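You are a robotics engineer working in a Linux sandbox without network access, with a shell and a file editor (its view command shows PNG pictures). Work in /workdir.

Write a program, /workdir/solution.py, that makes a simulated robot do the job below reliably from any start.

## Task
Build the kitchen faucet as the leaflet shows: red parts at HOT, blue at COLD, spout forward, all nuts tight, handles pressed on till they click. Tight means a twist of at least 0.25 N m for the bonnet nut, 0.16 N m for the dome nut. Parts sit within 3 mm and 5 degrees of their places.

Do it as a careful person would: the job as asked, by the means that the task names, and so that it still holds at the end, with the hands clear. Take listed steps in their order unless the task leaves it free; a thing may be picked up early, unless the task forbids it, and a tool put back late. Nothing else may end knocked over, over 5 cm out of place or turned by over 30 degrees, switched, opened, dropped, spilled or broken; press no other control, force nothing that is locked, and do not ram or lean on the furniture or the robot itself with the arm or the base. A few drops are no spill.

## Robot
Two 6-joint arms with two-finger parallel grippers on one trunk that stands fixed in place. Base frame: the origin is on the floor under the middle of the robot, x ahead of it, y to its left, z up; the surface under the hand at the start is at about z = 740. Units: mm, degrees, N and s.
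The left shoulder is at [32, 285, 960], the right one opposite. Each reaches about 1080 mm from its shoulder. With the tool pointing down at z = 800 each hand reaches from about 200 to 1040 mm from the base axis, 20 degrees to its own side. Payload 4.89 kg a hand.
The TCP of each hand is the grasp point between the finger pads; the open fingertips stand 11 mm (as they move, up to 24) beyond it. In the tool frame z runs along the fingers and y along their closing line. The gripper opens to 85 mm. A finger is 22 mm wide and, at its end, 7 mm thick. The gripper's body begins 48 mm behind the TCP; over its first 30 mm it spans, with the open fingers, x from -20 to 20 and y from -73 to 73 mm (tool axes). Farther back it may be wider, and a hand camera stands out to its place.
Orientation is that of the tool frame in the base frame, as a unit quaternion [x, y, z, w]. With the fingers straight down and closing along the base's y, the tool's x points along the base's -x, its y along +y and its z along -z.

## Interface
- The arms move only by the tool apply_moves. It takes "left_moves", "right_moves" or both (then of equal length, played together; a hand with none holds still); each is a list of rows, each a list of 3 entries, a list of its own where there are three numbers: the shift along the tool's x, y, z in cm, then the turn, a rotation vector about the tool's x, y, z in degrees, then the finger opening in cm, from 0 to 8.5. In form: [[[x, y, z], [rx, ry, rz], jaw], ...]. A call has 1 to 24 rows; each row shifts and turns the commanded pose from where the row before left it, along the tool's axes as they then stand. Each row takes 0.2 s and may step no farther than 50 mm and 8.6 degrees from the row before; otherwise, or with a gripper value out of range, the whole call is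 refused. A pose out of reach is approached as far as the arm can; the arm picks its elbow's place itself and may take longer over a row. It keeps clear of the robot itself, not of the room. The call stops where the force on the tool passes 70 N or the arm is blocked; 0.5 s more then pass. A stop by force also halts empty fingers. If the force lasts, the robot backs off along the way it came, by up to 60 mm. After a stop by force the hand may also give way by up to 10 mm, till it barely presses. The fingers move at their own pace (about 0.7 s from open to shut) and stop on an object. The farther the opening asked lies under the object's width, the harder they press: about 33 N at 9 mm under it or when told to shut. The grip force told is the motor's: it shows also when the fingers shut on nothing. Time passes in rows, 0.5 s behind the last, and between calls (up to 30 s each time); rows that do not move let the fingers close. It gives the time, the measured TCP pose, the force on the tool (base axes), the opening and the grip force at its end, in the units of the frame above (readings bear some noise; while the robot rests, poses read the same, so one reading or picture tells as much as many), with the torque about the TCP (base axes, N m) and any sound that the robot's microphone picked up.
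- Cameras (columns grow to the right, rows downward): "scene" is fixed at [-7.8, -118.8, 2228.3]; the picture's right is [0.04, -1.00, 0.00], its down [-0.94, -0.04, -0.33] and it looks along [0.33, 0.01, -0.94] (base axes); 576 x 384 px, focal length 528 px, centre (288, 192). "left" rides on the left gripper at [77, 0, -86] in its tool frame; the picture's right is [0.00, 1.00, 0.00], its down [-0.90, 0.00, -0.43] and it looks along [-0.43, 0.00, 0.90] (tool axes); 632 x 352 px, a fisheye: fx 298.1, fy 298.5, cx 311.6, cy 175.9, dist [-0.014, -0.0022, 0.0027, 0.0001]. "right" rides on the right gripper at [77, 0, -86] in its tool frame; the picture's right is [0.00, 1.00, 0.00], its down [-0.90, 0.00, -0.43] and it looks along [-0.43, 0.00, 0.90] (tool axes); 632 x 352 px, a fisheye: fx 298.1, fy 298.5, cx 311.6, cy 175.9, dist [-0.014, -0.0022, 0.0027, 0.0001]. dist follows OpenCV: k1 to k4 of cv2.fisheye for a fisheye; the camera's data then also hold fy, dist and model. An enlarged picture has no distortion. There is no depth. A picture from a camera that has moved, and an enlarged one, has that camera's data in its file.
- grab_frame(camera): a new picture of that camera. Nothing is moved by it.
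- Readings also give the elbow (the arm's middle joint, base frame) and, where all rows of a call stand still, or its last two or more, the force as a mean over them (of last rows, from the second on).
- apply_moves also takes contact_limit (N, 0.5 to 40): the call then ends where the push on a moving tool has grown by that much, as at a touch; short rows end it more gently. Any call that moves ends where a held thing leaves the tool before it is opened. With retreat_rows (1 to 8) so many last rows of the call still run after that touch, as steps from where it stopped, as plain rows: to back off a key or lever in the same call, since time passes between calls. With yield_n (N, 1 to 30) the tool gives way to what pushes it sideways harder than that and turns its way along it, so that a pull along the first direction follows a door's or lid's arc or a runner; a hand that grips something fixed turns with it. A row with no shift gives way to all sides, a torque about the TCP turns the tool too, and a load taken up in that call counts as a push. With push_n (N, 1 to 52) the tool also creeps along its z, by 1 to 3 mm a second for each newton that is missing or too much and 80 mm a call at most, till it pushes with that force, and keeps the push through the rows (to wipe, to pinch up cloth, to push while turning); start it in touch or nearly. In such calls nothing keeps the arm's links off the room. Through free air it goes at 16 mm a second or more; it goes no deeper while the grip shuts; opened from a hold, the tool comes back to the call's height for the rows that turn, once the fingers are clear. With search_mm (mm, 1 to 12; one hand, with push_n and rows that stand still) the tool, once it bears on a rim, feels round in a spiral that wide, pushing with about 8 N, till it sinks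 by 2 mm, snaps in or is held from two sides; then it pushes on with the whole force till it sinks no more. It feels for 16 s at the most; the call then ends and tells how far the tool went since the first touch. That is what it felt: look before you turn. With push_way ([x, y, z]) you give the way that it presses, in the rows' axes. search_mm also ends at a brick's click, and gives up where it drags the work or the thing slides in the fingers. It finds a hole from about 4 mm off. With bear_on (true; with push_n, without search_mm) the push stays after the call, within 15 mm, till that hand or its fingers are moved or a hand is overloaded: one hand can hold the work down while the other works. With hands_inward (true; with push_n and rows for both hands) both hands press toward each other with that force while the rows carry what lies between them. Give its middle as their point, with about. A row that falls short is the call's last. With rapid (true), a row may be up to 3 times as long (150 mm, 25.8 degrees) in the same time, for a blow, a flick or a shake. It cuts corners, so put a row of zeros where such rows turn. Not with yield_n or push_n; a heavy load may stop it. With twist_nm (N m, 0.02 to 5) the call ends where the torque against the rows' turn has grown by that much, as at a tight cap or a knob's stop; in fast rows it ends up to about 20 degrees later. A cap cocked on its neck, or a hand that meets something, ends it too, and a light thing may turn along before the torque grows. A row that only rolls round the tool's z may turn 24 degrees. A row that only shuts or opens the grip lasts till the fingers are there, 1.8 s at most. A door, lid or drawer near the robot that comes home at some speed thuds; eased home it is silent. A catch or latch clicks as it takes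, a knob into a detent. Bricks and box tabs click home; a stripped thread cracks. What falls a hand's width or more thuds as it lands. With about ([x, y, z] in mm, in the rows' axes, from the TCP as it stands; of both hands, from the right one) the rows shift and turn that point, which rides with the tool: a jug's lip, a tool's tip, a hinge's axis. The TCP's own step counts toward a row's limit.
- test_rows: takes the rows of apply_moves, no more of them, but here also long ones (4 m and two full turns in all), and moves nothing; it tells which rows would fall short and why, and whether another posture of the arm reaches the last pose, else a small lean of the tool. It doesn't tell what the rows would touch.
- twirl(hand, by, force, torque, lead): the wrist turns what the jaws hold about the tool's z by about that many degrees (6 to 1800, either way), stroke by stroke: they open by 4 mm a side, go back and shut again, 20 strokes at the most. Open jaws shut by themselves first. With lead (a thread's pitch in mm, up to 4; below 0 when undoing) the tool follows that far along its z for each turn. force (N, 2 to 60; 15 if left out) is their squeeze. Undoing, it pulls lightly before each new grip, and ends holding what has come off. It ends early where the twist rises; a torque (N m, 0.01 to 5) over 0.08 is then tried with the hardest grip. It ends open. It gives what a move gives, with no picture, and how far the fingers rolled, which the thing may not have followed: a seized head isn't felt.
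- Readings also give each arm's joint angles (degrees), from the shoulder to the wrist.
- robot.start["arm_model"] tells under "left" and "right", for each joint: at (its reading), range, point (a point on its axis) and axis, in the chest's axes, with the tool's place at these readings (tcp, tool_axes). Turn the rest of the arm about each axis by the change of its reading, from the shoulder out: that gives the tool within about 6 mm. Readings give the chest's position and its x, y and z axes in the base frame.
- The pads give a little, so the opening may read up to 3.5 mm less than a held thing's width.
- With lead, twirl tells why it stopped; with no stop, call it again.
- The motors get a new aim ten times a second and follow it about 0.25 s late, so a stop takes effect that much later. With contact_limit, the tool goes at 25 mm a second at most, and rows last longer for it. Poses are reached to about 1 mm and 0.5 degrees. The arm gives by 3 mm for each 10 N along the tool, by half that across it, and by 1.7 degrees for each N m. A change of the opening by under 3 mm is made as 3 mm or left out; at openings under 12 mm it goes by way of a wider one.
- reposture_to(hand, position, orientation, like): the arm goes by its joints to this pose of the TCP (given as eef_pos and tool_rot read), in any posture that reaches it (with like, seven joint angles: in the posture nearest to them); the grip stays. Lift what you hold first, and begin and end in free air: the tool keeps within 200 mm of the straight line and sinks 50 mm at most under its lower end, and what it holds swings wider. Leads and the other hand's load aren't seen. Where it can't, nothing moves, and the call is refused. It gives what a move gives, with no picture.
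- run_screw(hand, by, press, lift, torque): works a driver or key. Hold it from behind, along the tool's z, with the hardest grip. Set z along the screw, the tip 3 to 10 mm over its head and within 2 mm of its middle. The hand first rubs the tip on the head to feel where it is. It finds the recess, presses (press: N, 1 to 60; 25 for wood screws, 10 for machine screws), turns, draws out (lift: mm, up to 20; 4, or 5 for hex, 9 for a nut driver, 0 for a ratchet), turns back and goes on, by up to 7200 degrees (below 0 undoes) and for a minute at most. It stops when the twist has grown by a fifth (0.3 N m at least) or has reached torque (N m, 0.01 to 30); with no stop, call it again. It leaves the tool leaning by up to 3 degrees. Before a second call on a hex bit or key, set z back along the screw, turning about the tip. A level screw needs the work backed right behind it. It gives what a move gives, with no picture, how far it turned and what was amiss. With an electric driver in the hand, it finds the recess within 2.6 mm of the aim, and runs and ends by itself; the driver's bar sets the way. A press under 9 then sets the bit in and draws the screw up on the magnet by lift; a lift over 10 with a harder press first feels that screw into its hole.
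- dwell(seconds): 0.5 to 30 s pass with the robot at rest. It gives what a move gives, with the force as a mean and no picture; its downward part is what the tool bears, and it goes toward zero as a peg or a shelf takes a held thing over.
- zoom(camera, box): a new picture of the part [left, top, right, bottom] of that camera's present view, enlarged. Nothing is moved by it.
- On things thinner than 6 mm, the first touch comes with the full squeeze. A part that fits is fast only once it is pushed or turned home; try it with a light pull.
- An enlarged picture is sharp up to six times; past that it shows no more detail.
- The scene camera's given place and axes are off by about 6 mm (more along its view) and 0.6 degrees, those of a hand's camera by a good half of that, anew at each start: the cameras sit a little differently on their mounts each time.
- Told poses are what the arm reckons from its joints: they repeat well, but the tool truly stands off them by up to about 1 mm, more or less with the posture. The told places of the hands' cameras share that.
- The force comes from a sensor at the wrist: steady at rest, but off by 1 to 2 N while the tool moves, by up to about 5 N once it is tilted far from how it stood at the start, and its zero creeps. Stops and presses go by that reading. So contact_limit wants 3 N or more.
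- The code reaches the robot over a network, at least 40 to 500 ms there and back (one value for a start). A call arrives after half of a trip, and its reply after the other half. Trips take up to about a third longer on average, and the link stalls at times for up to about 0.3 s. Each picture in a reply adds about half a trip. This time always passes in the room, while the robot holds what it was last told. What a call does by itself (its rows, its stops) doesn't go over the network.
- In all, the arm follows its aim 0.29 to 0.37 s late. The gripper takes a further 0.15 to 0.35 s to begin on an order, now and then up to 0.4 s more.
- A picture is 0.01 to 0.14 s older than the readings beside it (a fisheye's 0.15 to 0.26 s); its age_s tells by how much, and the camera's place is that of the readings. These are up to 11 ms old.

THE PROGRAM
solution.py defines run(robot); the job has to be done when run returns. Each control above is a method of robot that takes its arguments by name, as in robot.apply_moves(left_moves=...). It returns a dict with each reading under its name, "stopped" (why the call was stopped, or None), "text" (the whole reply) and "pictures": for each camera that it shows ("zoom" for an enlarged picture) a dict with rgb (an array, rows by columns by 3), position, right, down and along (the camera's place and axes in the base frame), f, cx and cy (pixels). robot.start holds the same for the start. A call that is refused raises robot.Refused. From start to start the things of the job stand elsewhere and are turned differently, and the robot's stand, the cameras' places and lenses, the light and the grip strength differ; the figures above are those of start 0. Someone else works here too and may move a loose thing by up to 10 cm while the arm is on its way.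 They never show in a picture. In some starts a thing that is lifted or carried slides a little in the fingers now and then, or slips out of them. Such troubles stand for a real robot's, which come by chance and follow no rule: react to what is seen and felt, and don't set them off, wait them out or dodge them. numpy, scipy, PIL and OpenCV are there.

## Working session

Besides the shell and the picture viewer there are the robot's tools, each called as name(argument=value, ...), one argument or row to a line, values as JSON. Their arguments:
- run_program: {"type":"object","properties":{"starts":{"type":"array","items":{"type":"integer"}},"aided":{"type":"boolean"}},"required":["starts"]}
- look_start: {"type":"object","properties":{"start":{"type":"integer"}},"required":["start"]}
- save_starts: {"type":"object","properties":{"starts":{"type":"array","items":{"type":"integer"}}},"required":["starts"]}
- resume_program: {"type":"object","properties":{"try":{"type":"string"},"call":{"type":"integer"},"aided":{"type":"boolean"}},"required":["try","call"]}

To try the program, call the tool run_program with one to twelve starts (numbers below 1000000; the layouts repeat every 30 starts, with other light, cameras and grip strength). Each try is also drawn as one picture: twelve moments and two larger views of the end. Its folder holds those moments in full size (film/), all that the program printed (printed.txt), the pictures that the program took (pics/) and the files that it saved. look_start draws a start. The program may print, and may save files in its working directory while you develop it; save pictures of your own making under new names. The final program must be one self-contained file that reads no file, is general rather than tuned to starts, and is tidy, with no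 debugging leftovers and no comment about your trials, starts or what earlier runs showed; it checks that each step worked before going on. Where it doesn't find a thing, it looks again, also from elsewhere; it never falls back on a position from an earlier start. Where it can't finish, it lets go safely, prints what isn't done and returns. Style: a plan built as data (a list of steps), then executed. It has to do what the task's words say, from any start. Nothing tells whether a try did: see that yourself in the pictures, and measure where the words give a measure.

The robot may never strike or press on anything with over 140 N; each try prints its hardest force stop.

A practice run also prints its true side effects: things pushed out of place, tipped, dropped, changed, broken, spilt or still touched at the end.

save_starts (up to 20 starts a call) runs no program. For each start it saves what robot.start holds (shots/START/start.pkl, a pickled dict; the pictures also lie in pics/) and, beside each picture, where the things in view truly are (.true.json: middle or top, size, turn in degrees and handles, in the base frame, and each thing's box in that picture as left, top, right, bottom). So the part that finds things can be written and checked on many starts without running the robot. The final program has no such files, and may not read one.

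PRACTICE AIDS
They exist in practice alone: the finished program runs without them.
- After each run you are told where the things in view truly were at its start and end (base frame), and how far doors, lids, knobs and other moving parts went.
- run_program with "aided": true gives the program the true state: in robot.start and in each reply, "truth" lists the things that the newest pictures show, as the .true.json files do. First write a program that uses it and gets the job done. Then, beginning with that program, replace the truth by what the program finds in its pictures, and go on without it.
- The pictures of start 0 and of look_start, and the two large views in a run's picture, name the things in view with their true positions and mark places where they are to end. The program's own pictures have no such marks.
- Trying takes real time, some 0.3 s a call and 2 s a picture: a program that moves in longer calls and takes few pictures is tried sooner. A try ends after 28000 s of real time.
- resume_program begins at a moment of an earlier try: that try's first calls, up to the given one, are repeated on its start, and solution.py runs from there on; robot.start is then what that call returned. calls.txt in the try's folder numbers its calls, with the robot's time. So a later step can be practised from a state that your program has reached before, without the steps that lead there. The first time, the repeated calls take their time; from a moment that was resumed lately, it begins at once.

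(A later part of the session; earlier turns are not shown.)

run_program(
  starts=[130,131,132,133,134,135,157,158],
  aided=true,
)

```text
start 130: the program ran to its end; ended at 2157 s after 1075 calls; force stops 0; side effects: none; picture: runs/029_start130/film.png
truly, at the start (base frame, mm): faucet body middle [545.0, 16.0, 789.0], turned -92.0 degrees; seat washer middle [398.0, 130.0, 743.0], turned -114.0 degrees; hot cartridge middle [341.0, -407.0, 763.0], turned -41.0 degrees; valve cover middle [501.0, 460.0, 758.0], turned -96.0 degrees; seat washer middle [440.0, 251.0, 743.0], turned -133.0 degrees; cold cartridge middle [323.0, 385.0, 763.0], turned -156.0 degrees; valve cover middle [683.0, -225.0, 758.0], turned 103.0 degrees; slip ring middle [302.0, 151.0, 757.0], turned -89.0 degrees; swing spout middle [489.0, -300.0, 766.0], turned -10.0 degrees; slip ring middle [303.0, 81.0, 757.0], turned -89.0 degrees; bonnet nut middle [595.0, 267.0, 747.0], turned 70.0 degrees; hot handle middle [303.0, -204.0, 753.0], turned -99.0 degrees; bonnet nut middle [334.0, -88.0, 747.0], turned 95.0 degrees; cold handle middle [389.0, 321.0, 753.0], turned -51.0 degrees; dome nut middle [652.0, 359.0, 751.0], turned 143.0 degrees; spout rest middle [493.0, -336.0, 763.0], turned -96.0 degrees
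truly, at the end (base frame, mm): faucet body middle [545.0, 16.0, 789.0], turned -92.0 degrees; seat washer middle [548.0, 117.0, 797.0], turned -108.0 degrees; hot cartridge middle [548.0, 116.0, 823.0], turned 18.0 degrees; valve cover middle [548.0, 116.0, 808.0], turned -138.0 degrees; seat washer middle [542.0, -84.0, 797.0], turned -162.0 degrees; cold cartridge middle [541.0, -83.0, 823.0], turned 145.0 degrees; valve cover middle [541.0, -82.0, 808.0], turned 116.0 degrees; slip ring middle [544.0, 16.0, 827.0], turned -91.0 degrees; swing spout middle [466.0, 18.0, 830.0], turned -92.0 degrees; slip ring middle [546.0, 16.0, 792.0], turned -80.0 degrees; bonnet nut middle [548.0, 116.0, 812.0], turned 38.0 degrees; hot handle middle [548.0, 116.0, 845.0], turned -87.0 degrees; bonnet nut middle [542.0, -84.0, 812.0], turned 117.0 degrees; cold handle middle [541.0, -83.0, 845.0], turned -98.0 degrees; dome nut middle [545.0, 16.0, 840.0], turned 126.0 degrees; spout rest middle [493.0, -336.0, 763.0], turned -96.0 degrees
5 setbacks; The faucet is built.; real 3098 cpu 291 MB 487

start 131: the program ran to its end; ended at 2617 s after 1546 calls; force stops 0; side effects: none; picture: runs/029_start131/film.png
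truly, at the start (base frame, mm): faucet body middle [527.0, -46.0, 789.0], turned -91.0 degrees; seat washer middle [311.0, -129.0, 758.0], turned 36.0 degrees; hot cartridge middle [375.0, -252.0, 763.0], turned -68.0 degrees; valve cover middle [581.0, 185.0, 758.0], turned -169.0 degrees; seat washer middle [403.0, -353.0, 743.0], turned -140.0 degrees; cold cartridge middle [339.0, 224.0, 763.0], turned -64.0 degrees; valve cover middle [492.0, -267.0, 758.0], turned 90.0 degrees; slip ring middle [299.0, -32.0, 757.0], turned -84.0 degrees; swing spout middle [456.0, -535.0, 768.0], turned -85.0 degrees; slip ring middle [307.0, -101.0, 757.0], turned -83.0 degrees; bonnet nut middle [401.0, 147.0, 747.0], turned 98.0 degrees; hot handle middle [293.0, -398.0, 753.0], turned 172.0 degrees; bonnet nut middle [424.0, -320.0, 747.0], turned -117.0 degrees; cold handle middle [421.0, 225.0, 753.0], turned 16.0 degrees; dome nut middle [456.0, 317.0, 751.0], turned -118.0 degrees; spout rest middle [529.0, -471.0, 763.0], turned -99.0 degrees
truly, at the end (base frame, mm): faucet body middle [527.0, -46.0, 789.0], turned -91.0 degrees; seat washer middle [530.0, 54.0, 797.0], turned 45.0 degrees; hot cartridge middle [530.0, 54.0, 823.0], turned -40.0 degrees; valve cover middle [529.0, 54.0, 808.0], turned 145.0 degrees; seat washer middle [526.0, -146.0, 797.0], turned -101.0 degrees; cold cartridge middle [526.0, -146.0, 823.0], turned 101.0 degrees; valve cover middle [526.0, -146.0, 808.0], turned 105.0 degrees; slip ring middle [528.0, -46.0, 792.0], turned -96.0 degrees; swing spout middle [448.0, -44.0, 830.0], turned -91.0 degrees; slip ring middle [528.0, -46.0, 827.0], turned -91.0 degrees; bonnet nut middle [529.0, 54.0, 812.0], turned 89.0 degrees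; hot handle middle [530.0, 54.0, 845.0], turned -130.0 degrees; bonnet nut middle [526.0, -146.0, 812.0], turned -96.0 degrees; cold handle middle [526.0, -146.0, 845.0], turned -23.0 degrees; dome nut middle [527.0, -46.0, 840.0], turned -164.0 degrees; spout rest middle [529.0, -471.0, 763.0], turned -99.0 degrees
8 setbacks; The faucet is built.; real 3974 cpu 582 MB 489

start 132: the program ran to its end; ended at 2499 s after 1302 calls; force stops 0; side effects: none; picture: runs/029_start132/film.png
truly, at the start (base frame, mm): faucet body middle [506.0, -44.0, 789.0], turned -99.0 degrees; seat washer middle [229.0, 275.0, 743.0], turned 38.0 degrees; hot cartridge middle [500.0, -350.0, 763.0], turned 94.0 degrees; valve cover middle [430.0, 207.0, 758.0], turned -88.0 degrees; seat washer middle [326.0, -100.0, 743.0], turned -128.0 degrees; cold cartridge middle [364.0, 89.0, 763.0], turned 146.0 degrees; valve cover middle [639.0, -258.0, 758.0], turned -3.0 degrees; slip ring middle [234.0, -43.0, 757.0], turned -89.0 degrees; swing spout middle [451.0, -518.0, 766.0], turned 107.0 degrees; slip ring middle [236.0, -113.0, 757.0], turned -89.0 degrees; bonnet nut middle [585.0, 193.0, 747.0], turned 140.0 degrees; hot handle middle [250.0, -320.0, 753.0], turned -73.0 degrees; bonnet nut middle [376.0, -302.0, 747.0], turned -86.0 degrees; cold handle middle [319.0, 155.0, 753.0], turned 6.0 degrees; dome nut middle [522.0, 306.0, 751.0], turned -22.0 degrees; leaflet middle [730.0, 39.0, 873.0], turned -91.0 degrees
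truly, at the end (base frame, mm): faucet body middle [506.0, -44.0, 789.0], turned -99.0 degrees; seat washer middle [490.0, -143.0, 797.0], turned 132.0 degrees; hot cartridge middle [522.0, 54.0, 823.0], turned -29.0 degrees; valve cover middle [522.0, 54.0, 808.0], turned -128.0 degrees; seat washer middle [523.0, 55.0, 797.0], turned -134.0 degrees; cold cartridge middle [490.0, -143.0, 823.0], turned 122.0 degrees; valve cover middle [490.0, -143.0, 808.0], turned 18.0 degrees; slip ring middle [507.0, -45.0, 792.0], turned -65.0 degrees; swing spout middle [428.0, -30.0, 830.0], turned -100.0 degrees; slip ring middle [505.0, -44.0, 827.0], turned -130.0 degrees; bonnet nut middle [522.0, 54.0, 812.0], turned 115.0 degrees; hot handle middle [522.0, 54.0, 845.0], turned -24.0 degrees; bonnet nut middle [490.0, -143.0, 812.0], turned -76.0 degrees; cold handle middle [490.0, -143.0, 845.0], turned -20.0 degrees; dome nut middle [506.0, -44.0, 840.0], turned -65.0 degrees; spout rest middle [452.0, -435.0, 763.0], turned -90.0 degrees
7 setbacks; The faucet is built.; real 3458 cpu 331 MB 470

start 133: the program ran to its end; ended at 2972 s after 1643 calls; force stops 0; side effects: none; picture: runs/029_start133/film.png
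truly, at the start (base frame, mm): faucet body middle [493.0, -21.0, 789.0], turned -90.0 degrees; seat washer middle [418.0, 244.0, 743.0], turned -39.0 degrees; hot cartridge middle [639.0, -226.0, 763.0], turned -2.0 degrees; valve cover middle [515.0, 227.0, 758.0], turned -38.0 degrees; seat washer middle [273.0, 114.0, 743.0], turned -176.0 degrees; cold cartridge middle [519.0, 355.0, 763.0], turned 104.0 degrees; valve cover middle [453.0, -267.0, 758.0], turned -30.0 degrees; slip ring middle [306.0, -78.0, 757.0], turned -91.0 degrees; swing spout middle [545.0, -480.0, 766.0], turned 77.0 degrees; slip ring middle [305.0, -148.0, 757.0], turned -91.0 degrees; bonnet nut middle [350.0, 109.0, 747.0], turned 80.0 degrees; hot handle middle [333.0, -315.0, 753.0], turned -132.0 degrees; bonnet nut middle [539.0, -255.0, 747.0], turned -35.0 degrees; cold handle middle [366.0, 362.0, 753.0], turned 155.0 degrees; dome nut middle [645.0, 315.0, 751.0], turned 31.0 degrees; spout rest middle [520.0, -424.0, 763.0], turned -104.0 degrees
truly, at the end (base frame, mm): faucet body middle [493.0, -21.0, 789.0], turned -90.0 degrees; seat washer middle [493.0, 79.0, 797.0], turned -43.0 degrees; hot cartridge middle [639.0, -226.0, 763.0], turned -2.0 degrees; valve cover middle [515.0, 227.0, 758.0], turned -38.0 degrees; seat washer middle [358.0, 100.0, 758.0], turned -176.0 degrees; cold cartridge middle [519.0, 355.0, 763.0], turned 104.0 degrees; valve cover middle [453.0, -267.0, 758.0], turned -30.0 degrees; slip ring middle [306.0, -86.0, 757.0], turned -91.0 degrees; swing spout middle [545.0, -480.0, 766.0], turned 77.0 degrees; slip ring middle [305.0, -148.0, 757.0], turned -91.0 degrees; bonnet nut middle [350.0, 109.0, 747.0], turned 80.0 degrees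; hot handle middle [333.0, -315.0, 753.0], turned -132.0 degrees; bonnet nut middle [539.0, -255.0, 747.0], turned -35.0 degrees; cold handle middle [366.0, 362.0, 753.0], turned 155.0 degrees; dome nut middle [645.0, 315.0, 751.0], turned 31.0 degrees; spout rest middle [520.0, -424.0, 763.0], turned -104.0 degrees
6 setbacks; Not done: mount the seat washer at COLD; mount the hot cartr; real 4199 cpu 1285 MB 396

start 134: the program ran to its end; ended at 1833 s after 1016 calls; force stops 0; side effects: none; picture: runs/029_start134/film.png
truly, at the start (base frame, mm): faucet body middle [503.0, 16.0, 789.0], turned -77.0 degrees; seat washer middle [339.0, 17.0, 743.0], turned -178.0 degrees; hot cartridge middle [591.0, -262.0, 763.0], turned 89.0 degrees; valve cover middle [343.0, 209.0, 758.0], turned -37.0 degrees; seat washer middle [351.0, -245.0, 743.0], turned 79.0 degrees; cold cartridge middle [290.0, 417.0, 763.0], turned -128.0 degrees; valve cover middle [492.0, -225.0, 758.0], turned 87.0 degrees; slip ring middle [256.0, 53.0, 757.0], turned -94.0 degrees; swing spout middle [469.0, -460.0, 775.0], turned -78.0 degrees; slip ring middle [250.0, -17.0, 757.0], turned -94.0 degrees; bonnet nut middle [422.0, 231.0, 747.0], turned -155.0 degrees; hot handle middle [337.0, -318.0, 753.0], turned 47.0 degrees; bonnet nut middle [311.0, -157.0, 747.0], turned 167.0 degrees; cold handle middle [316.0, 325.0, 753.0], turned -90.0 degrees; dome nut middle [535.0, 317.0, 751.0], turned 50.0 degrees; spout rest middle [504.0, -430.0, 763.0], turned -122.0 degrees
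truly, at the end (base frame, mm): faucet body middle [503.0, 16.0, 789.0], turned -77.0 degrees; seat washer middle [480.0, 114.0, 797.0], turned -177.0 degrees; hot cartridge middle [480.0, 113.0, 823.0], turned 132.0 degrees; valve cover middle [480.0, 113.0, 808.0], turned -24.0 degrees; seat washer middle [525.0, -82.0, 797.0], turned 91.0 degrees; cold cartridge middle [525.0, -81.0, 823.0], turned 172.0 degrees; valve cover middle [525.0, -81.0, 808.0], turned 145.0 degrees; slip ring middle [503.0, 16.0, 827.0], turned -153.0 degrees; swing spout middle [425.0, -2.0, 830.0], turned -77.0 degrees; slip ring middle [503.0, 16.0, 792.0], turned -87.0 degrees; bonnet nut middle [480.0, 114.0, 812.0], turned 169.0 degrees; hot handle middle [480.0, 113.0, 845.0], turned 90.0 degrees; bonnet nut middle [525.0, -81.0, 812.0], turned 158.0 degrees; cold handle middle [525.0, -81.0, 845.0], turned -143.0 degrees; dome nut middle [503.0, 16.0, 840.0], turned 145.0 degrees; spout rest middle [504.0, -430.0, 763.0], turned -122.0 degrees
4 setbacks; The faucet is built.; real 2739 cpu 232 MB 486

start 135: the program ran to its end; ended at 2996 s after 1503 calls; force stops 0; side effects: none; picture: runs/029_start135/film.png
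truly, at the start (base frame, mm): faucet body middle [515.0, 100.0, 789.0], turned -90.0 degrees; seat washer middle [468.0, 289.0, 743.0], turned -19.0 degrees; hot cartridge middle [317.0, -113.0, 763.0], turned 102.0 degrees; valve cover middle [553.0, 325.0, 758.0], turned 151.0 degrees; seat washer middle [395.0, 189.0, 743.0], turned 90.0 degrees; cold cartridge middle [402.0, 272.0, 763.0], turned 80.0 degrees; valve cover middle [554.0, -190.0, 758.0], turned 154.0 degrees; slip ring middle [328.0, 131.0, 757.0], turned -88.0 degrees; swing spout middle [496.0, -378.0, 766.0], turned -88.0 degrees; slip ring middle [331.0, 61.0, 757.0], turned -88.0 degrees; bonnet nut middle [457.0, 350.0, 747.0], turned 12.0 degrees; hot handle middle [310.0, -236.0, 753.0], turned 102.0 degrees; bonnet nut middle [448.0, -119.0, 747.0], turned -64.0 degrees; cold handle middle [379.0, 421.0, 753.0], turned -41.0 degrees; dome nut middle [520.0, 534.0, 751.0], turned -157.0 degrees; leaflet middle [781.0, 195.0, 873.0], turned -78.0 degrees
truly, at the end (base frame, mm): faucet body middle [515.0, 100.0, 789.0], turned -90.0 degrees; seat washer middle [515.0, -1.0, 797.0], turned 175.0 degrees; valve cover middle [515.0, 200.0, 808.0], turned 115.0 degrees; seat washer middle [515.0, 200.0, 797.0], turned 90.0 degrees; cold cartridge middle [515.0, 0.0, 823.0], turned 52.0 degrees; valve cover middle [515.0, 1.0, 808.0], turned 133.0 degrees; slip ring middle [515.0, 100.0, 792.0], turned -88.0 degrees; swing spout middle [433.0, 72.0, 784.0], turned 179.0 degrees; slip ring middle [349.0, 320.0, 742.0], turned -38.0 degrees; bonnet nut middle [515.0, 200.0, 812.0], turned -5.0 degrees; hot handle middle [515.0, 199.0, 845.0], turned 0.0 degrees; bonnet nut middle [515.0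, 0.0, 812.0], turned -59.0 degrees; cold handle middle [515.0, 0.0, 845.0], turned -47.0 degrees; dome nut middle [520.0, 534.0, 751.0], turned -157.0 degrees; washer board middle [328.0, 96.0, 747.0], turned -88.0 degrees; leaflet middle [781.0, 195.0, 873.0], turned -78.0 degrees
12 setbacks; Not done: mount the swing spout at POST; mount the slip ring; real 3901 cpu 614 MB 484

start 157: the program ran to its end; ended at 1802 s after 1050 calls; force stops 0; side effects: none; picture: runs/029_start157/film.png
truly, at the start (base frame, mm): faucet body middle [499.0, 100.0, 789.0], turned -88.0 degrees; seat washer middle [299.0, 220.0, 748.0], turned -11.0 degrees; hot cartridge middle [226.0, -80.0, 763.0], turned -169.0 degrees; valve cover middle [639.0, 313.0, 758.0], turned -176.0 degrees; seat washer middle [366.0, 125.0, 747.0], turned 65.0 degrees; cold cartridge middle [314.0, 318.0, 763.0], turned 169.0 degrees; valve cover middle [537.0, -129.0, 758.0], turned 92.0 degrees; slip ring middle [326.0, 123.0, 757.0], turned -89.0 degrees; swing spout middle [527.0, -283.0, 783.0], turned 143.0 degrees; slip ring middle [328.0, 53.0, 757.0], turned -89.0 degrees; bonnet nut middle [402.0, 329.0, 747.0], turned 52.0 degrees; hot handle middle [327.0, -96.0, 753.0], turned -173.0 degrees; bonnet nut middle [400.0, -109.0, 747.0], turned 49.0 degrees; cold handle middle [319.0, 414.0, 753.0], turned 6.0 degrees; dome nut middle [388.0, 526.0, 751.0], turned -58.0 degrees; spout rest middle [503.0, -218.0, 763.0], turned -80.0 degrees
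truly, at the end (base frame, mm): faucet body middle [499.0, 100.0, 789.0], turned -88.0 degrees; seat washer middle [504.0, 0.0, 797.0], turned -73.0 degrees; hot cartridge middle [494.0, 200.0, 823.0], turned -121.0 degrees; valve cover middle [495.0, 200.0, 808.0], turned 171.0 degrees; seat washer middle [494.0, 200.0, 797.0], turned 68.0 degrees; cold cartridge middle [503.0, 1.0, 823.0], turned 142.0 degrees; valve cover middle [503.0, 1.0, 808.0], turned 109.0 degrees; slip ring middle [271.0, 121.0, 745.0], turned -88.0 degrees; swing spout middle [422.0, 53.0, 784.0], turned 170.0 degrees; slip ring middle [499.0, 101.0, 792.0], turned -101.0 degrees; bonnet nut middle [495.0, 200.0, 812.0], turned -123.0 degrees; hot handle middle [494.0, 200.0, 845.0], turned -156.0 degrees; bonnet nut middle [503.0, 0.0, 812.0], turned 42.0 degrees; cold handle middle [503.0, 1.0, 845.0], turned -74.0 degrees; dome nut middle [388.0, 526.0, 751.0], turned -58.0 degrees; washer board middle [319.0, 87.0, 747.0], turned -89.0 degrees
9 setbacks; Not done: mount the swing spout at POST; mount the slip ring; real 2544 cpu 373 MB 490

start 158: the program ran to its end; ended at 2651 s after 1483 calls; force stops 0; side effects: none; picture: runs/029_start158/film.png
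truly, at the start (base frame, mm): faucet body middle [706.0, 15.0, 789.0], turned -86.0 degrees; seat washer middle [543.0, 40.0, 743.0], turned 179.0 degrees; hot cartridge middle [532.0, -413.0, 763.0], turned 48.0 degrees; valve cover middle [776.0, 293.0, 758.0], turned 171.0 degrees; seat washer middle [513.0, -152.0, 749.0], turned -81.0 degrees; cold cartridge middle [611.0, 217.0, 763.0], turned 32.0 degrees; valve cover middle [667.0, -209.0, 758.0], turned -63.0 degrees; slip ring middle [457.0, -20.0, 757.0], turned -81.0 degrees; swing spout middle [774.0, -403.0, 772.0], turned -99.0 degrees; slip ring middle [469.0, -89.0, 757.0], turned -81.0 degrees; bonnet nut middle [572.0, 125.0, 747.0], turned 31.0 degrees; hot handle middle [451.0, -242.0, 753.0], turned -91.0 degrees; bonnet nut middle [548.0, -260.0, 747.0], turned -147.0 degrees; cold handle middle [565.0, 322.0, 753.0], turned 135.0 degrees; dome nut middle [789.0, 404.0, 751.0], turned 5.0 degrees; spout rest middle [719.0, -382.0, 763.0], turned -73.0 degrees
truly, at the end (base frame, mm): faucet body middle [706.0, 15.0, 789.0], turned -86.0 degrees; seat washer middle [698.0, 115.0, 797.0], turned 165.0 degrees; hot cartridge middle [699.0, 115.0, 823.0], turned 166.0 degrees; valve cover middle [699.0, 114.0, 808.0], turned -179.0 degrees; seat washer middle [714.0, -84.0, 797.0], turned -68.0 degrees; cold cartridge middle [714.0, -85.0, 823.0], turned 163.0 degrees; valve cover middle [714.0, -86.0, 808.0], turned -179.0 degrees; slip ring middle [706.0, 14.0, 792.0], turned -59.0 degrees; swing spout middle [673.0, -96.0, 801.0], turned -169.0 degrees; slip ring middle [469.0, -89.0, 757.0], turned -81.0 degrees; bonnet nut middle [698.0, 114.0, 812.0], turned 25.0 degrees; hot handle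 middle [699.0, 115.0, 845.0], turned -71.0 degrees; bonnet nut middle [713.0, -85.0, 812.0], turned -135.0 degrees; cold handle middle [714.0, -85.0, 845.0], turned 109.0 degrees; dome nut middle [789.0, 404.0, 751.0], turned 5.0 degrees
12 setbacks; Not done: mount the swing spout at POST; mount the slip ring; real 3546 cpu 584 MB 477
```

```bash
cd /workdir; cat > dev/af.sh <<'EOF'
#!/bin/bash
# af.sh RUN N: the log after the last deliberate drop
f=/workdir/runs/$1/log.txt; n=$(grep -n "LET FALL" $f | tail -1 | cut -d: -f1)
tail -n +$n $f | sed 's/^\[[0-9]*s /[/; s/  */ /g; s/body\[.*| //; s/ (cpu [0-9]*)//; s/mount the [a-z ]* at [A-Z]*: //; s/ true \[.*//' | grep -v -E "sits\?|\] fit |sits False" | cut -c1-125 | head -$2
EOF
chmod +x dev/af.sh; for s in 135 157 158; do echo "##### $s"; dev/af.sh 029_start$s 33; done; echo "### 133"; dev/af.sh 029_start133 16
```

```text
##### 135
[c1348] LET FALL swing spout row 69 [516.6 80.5 859.5]
[c1349] !! the swing spout slipped out of the right hand
[c1394] chart swing_spout[510. 40.]0.78 slip_ring[350. 320.]0.99 dome_nut[520. 532.]0.99 
[c1407] inspect [522.7 69.6 790.3] tilt 67.2 m 0.25
[c1413] inspect [506.5 30.4 810.2] tilt 92.1 m 1.03
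[c1415] test: right hand would fall short: row 14 (row 14: the arm would meet the other arm; short by 6.0 mm and 0.0 degrees;
[c1416] test: left hand would fall short: row 6, 7, 8, 9, 10, 11, 12, 13 (row 6: the arm would meet the robot's body; short b
[c1420] last [507.1 30.7 810.2] tilt 92.1 m 0.18 moved 0.7 v402 
[c1420] !! the swing spout is no longer where it was seen
[c1464] chart swing_spout[501. 28.]0.87 slip_ring[348. 320.]0.99 dome_nut[520. 532.]0.99 
[c1477] inspect [518.8 63. 775.5] tilt 107.7 m 0.38
[c1483] inspect [508. 30.1 806.2] tilt 89.9 m 1.06
[c1488] last [512.5 23.4 806.2] tilt 89.9 m 0.28 moved 8.1 v421 
[c1488] !! the swing spout is no longer where it was seen
[c1493] !! the right hand fell short
[c1498] !! the right hand fell short
[c1503] !! Not done: mount the swing spout at POST; mount the slip ring at POST; mount the dome nut at POST; tighten the dome
##### 157
[c970] LET FALL swing spout row 29 [500.6 80.4 868.4]
[c971] !! the swing spout slipped out of the right hand
[c1016] chart swing_spout[501. 36.]0.82 slip_ring[270. 122.]0.98 dome_nut[386. 526.]0.99 
[c1029] inspect [503.6 92.7 763.7] tilt 16.4 m 0.25
[c1035] inspect [501. 26.5 810.2] tilt 98.0 m 1.05
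[c1038] last [480.6 35.1 810.2] tilt 98.0 m 0.34 moved 22.1 v292 
[c1038] !! the swing spout is no longer where it was seen
[c1041] !! the left hand fell short
[c1044] !! the left hand fell short
[c1047] !! the left hand fell short
[c1050] !! Not done: mount the swing spout at POST; mount the slip ring at POST; mount the dome nut at POST; tighten the dome
##### 158
[c1103] LET FALL swing spout row 40 [ 703.7 -131.5 871.8]
[c1104] !! the swing spout slipped out of the right hand
[c1149] chart slip_ring[468. -88.]0.99 dome_nut[786. 404.]1.00 STRAY[ 684. -182.]0.00
[c1161] inspect [698.7 9.5 761.7] tilt 16.6 m 0.26
[c1167] inspect [ 692.6 -121.6 791.7] tilt 85.2 m 0.25
[c1206] chart swing_spout[890. 509.]0.61 slip_ring[468. -88.]0.99 dome_nut[786. 404.]0.99 STRAY[ 684. -185.]0.00 
[c1214] inspect [943.9 532.4 813.7] tilt 92.9 m 0.32
[c1222] inspect [ 685.6 -108.3 768. ] tilt 23.1 m 0.21
[c1228] inspect [ 690.8 -178.5 775.1] tilt 11.5 m 0.85
[c1231] last [ 691. -178.8 775.1] tilt 11.5 m 0.94 moved 0.4 v346 
[c1232] straddle right [ 690. -179.1 775.5] tilt 11.6 m 0.87 tool [ 755.9 -177.2 826.1] yaw -5 tilt 12 jaw 32 v346 
[c1234] !! the fingers do not hold the swing spout
[c1277] chart slip_ring[468. -88.]1.00 dome_nut[786. 404.]0.98 STRAY[ 692. -182.]0.00
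[c1289] inspect [700.7 7.9 761. ] tilt 16.5 m 0.27
[c1295] inspect [ 687.7 -127.3 797. ] tilt 90.9 m 0.17
[c1334] chart swing_spout[958. 572.]0.59 slip_ring[468. -88.]0.97 dome_nut[786. 404.]1.00 STRAY[ 681. -183.]0.00
[c1342] inspect [980.5 551.8 675.2] tilt 79.8 m 0.19
[c1350] inspect [ 698.4 -103.1 786.7] tilt 24.8 m 0.25
[c1356] inspect [ 690.7 -178.6 775. ] tilt 11.5 m 0.85
[c1359] last [ 691.7 -178.7 775. ] tilt 11.5 m 1.01 moved 1.0 v383 
[c1360] straddle right [ 690.2 -179.1 775.9] tilt 11.6 m 0.87 tool [ 718.1 -179. 813. ] yaw -4 tilt 7 jaw 32 v383 
[c1362] !! the fingers do not hold the swing spout
[c1405] chart swing_spout[1058. -568.]0.56 slip_ring[468. -88.]1.00 dome_nut[786. 404.]0.99 STRAY[ 689. -183.]0.00
[c1417] inspect [718.1 17.3 773.1] tilt 26.0 m 0.26
[c1418] test: right hand would fall short: row 9, 10, 11 (row 9: joint 3 at its end (1 is at the shoulder); short by 38.0 mm 
[c1419] test: right hand would fall short: row 9, 10, 11 (row 9: joint 3 at its end (1 is at the shoulder); short by 60.0 mm 
[c1420] test: right hand would fall short: row 8, 9, 10, 11 (row 8: joint 3 at its end (1 is at the shoulder); short by 18.0 
[c1420] NO OPTION of 144 
[c1420] !! no hand gets to a place to look from
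[c1462] chart swing_spout[ 992. -319.]0.56 slip_ring[468. -88.]1.00 dome_nut[786. 404.]0.98 STRAY[ 687. -181.]0.00
[c1474] inspect [706.2 14.2 792.4] tilt 19.6 m 0.13
[c1475] test: right hand would fall short: row 10, 11, 12 (row 10: joint 3 at its end (1 is at the shoulder); short by 31.0 m
[c1476] test: right hand would fall short: row 11, 12, 13 (row 11: joint 3 at its end (1 is at the shoulder); short by 59.0 m
### 133
[c103] LET FALL seat washer row 8 [437.6 88.5 828.2]
[c104] !! the seat washer slipped out of the right hand
[c149] chart swing_spout[ 462. -464.]0.65 hot_handle[ 334. -314.]1.19 cold_handle[366. 364.]1.20 bonnet_nut[ 540. -254.]0.96 
[c155] fixture [492.5 79.2 790. ] tilt 0.0 m 0.98 moved 0.9 v46,47 
[c161] inspect [471.9 80.7 814.7] tilt 62.1 m 0.22
[c168] inspect [417.9 245.4 739.8] tilt 0.0 m 0.96
[c171] last [417.8 245.3 739.8] tilt 0.0 m 0.96 moved 0.2 v52 
[c172] straddle left [417.9 245.4 739.8] tilt 0.0 m 0.96 tool [417.8 245.3 766.4] yaw -15 tilt 0 jaw 33 v52 
[c174] grasp open 17.6 held [-0.1 1.3 26.6] m 0.70 slant 0 able ['left', 'right'] 
[c179] fixture [492.2 80. 790. ] tilt 0.0 m 0.96 moved 0.2 v54 
[c179] seat [492.2 80. 790. ] yaw -30 v54 
[c181] watch [491.4 80.1 817.4] tilt 0.2 m 0.74 held [ 0.2 1.1 26.6] v55 
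[c184] watch [492.4 79.6 813.3] tilt 0.2 m 0.75 held [-0. 0.7 26.6] v56 
[c184] lower ok [492.4 79.6 813.3] 
[c192] fixture [492.4 79.9 790. ] tilt 0.0 m 0.97 moved 0.2 v57,58 
[c192] sits True
```

```bash
cd /workdir; ls; ls dev dev/src runs | head -120; wc -l dev/src/*
```

```text
dev
pics
runs
shots
solution.py
start0
t1.py
t2.py
t3.py
t4.py
tools_show.py
dev:
__pycache__
af.sh
build.py
core.py
data.py
drop.py
edit.py
lg.sh
lib0.py
lv.py
meas.py
mock.py
mount0.pkl
pairs.py
prep.py
rv.py
seats.py
sheet.py
src
t_bon.py
t_ch.py
t_ch2.py
t_ch3.py
t_ch4.py
t_ch5.py
t_ch6.py
t_circ.py
t_cov.py
t_cov2.py
t_cov3.py
t_fit.py
t_g.py
t_grain.py
t_grain2.py
t_grain3.py
t_kin.py
t_lie.py
t_lie2.py
t_meas.py
t_paint.py
t_room.py
t_seat.py
t_seat2.py
t_seek.py
t_side.py
t_side2.py
t_side3.py
t_side4.py
t_slips.py
t_sp.py
t_sp2.py
t_sp3.py
t_sp4.py
t_sp5.py
t_sp6.py
t_sp7.py
t_sp8.py
t_st.py
t_tip.py
trace.py
two.sh
v_fit.py

dev/src:
00_head.py
10_hand.py
20_shapes.py
25_parts.py
28_chart.py
30_calib.py
35_room.py
40_motion.py
45_grips.py
50_job.py
60_plan.py

runs:
002_start0
003_start0
004_start0
005_start0
006_start0
007_start0
008_start0
009_start11
009_start3
009_start5
009_start6
009_start7
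009_start9
010_start0
011_start0
012_start0
013_start0
014_start0
014_start1
014_start10
014_start12
014_start2
014_start4
014_start8
015_start13
015_start14
015_start15
015_start16
015_start17
015_start18
015_start19
016_start0
017_start0
018_start30
018_start31
018_start32
018_start33
018_start34
018_start35
018_start36
018_start37
018_start38
  147 dev/src/00_head.py
  209 dev/src/10_hand.py
  219 dev/src/20_shapes.py
   26 dev/src/25_parts.py
  113 dev/src/28_chart.py
   44 dev/src/30_calib.py
  326 dev/src/35_room.py
  158 dev/src/40_motion.py
  170 dev/src/45_grips.py
  416 dev/src/50_job.py
   67 dev/src/60_plan.py
 1895 total
```

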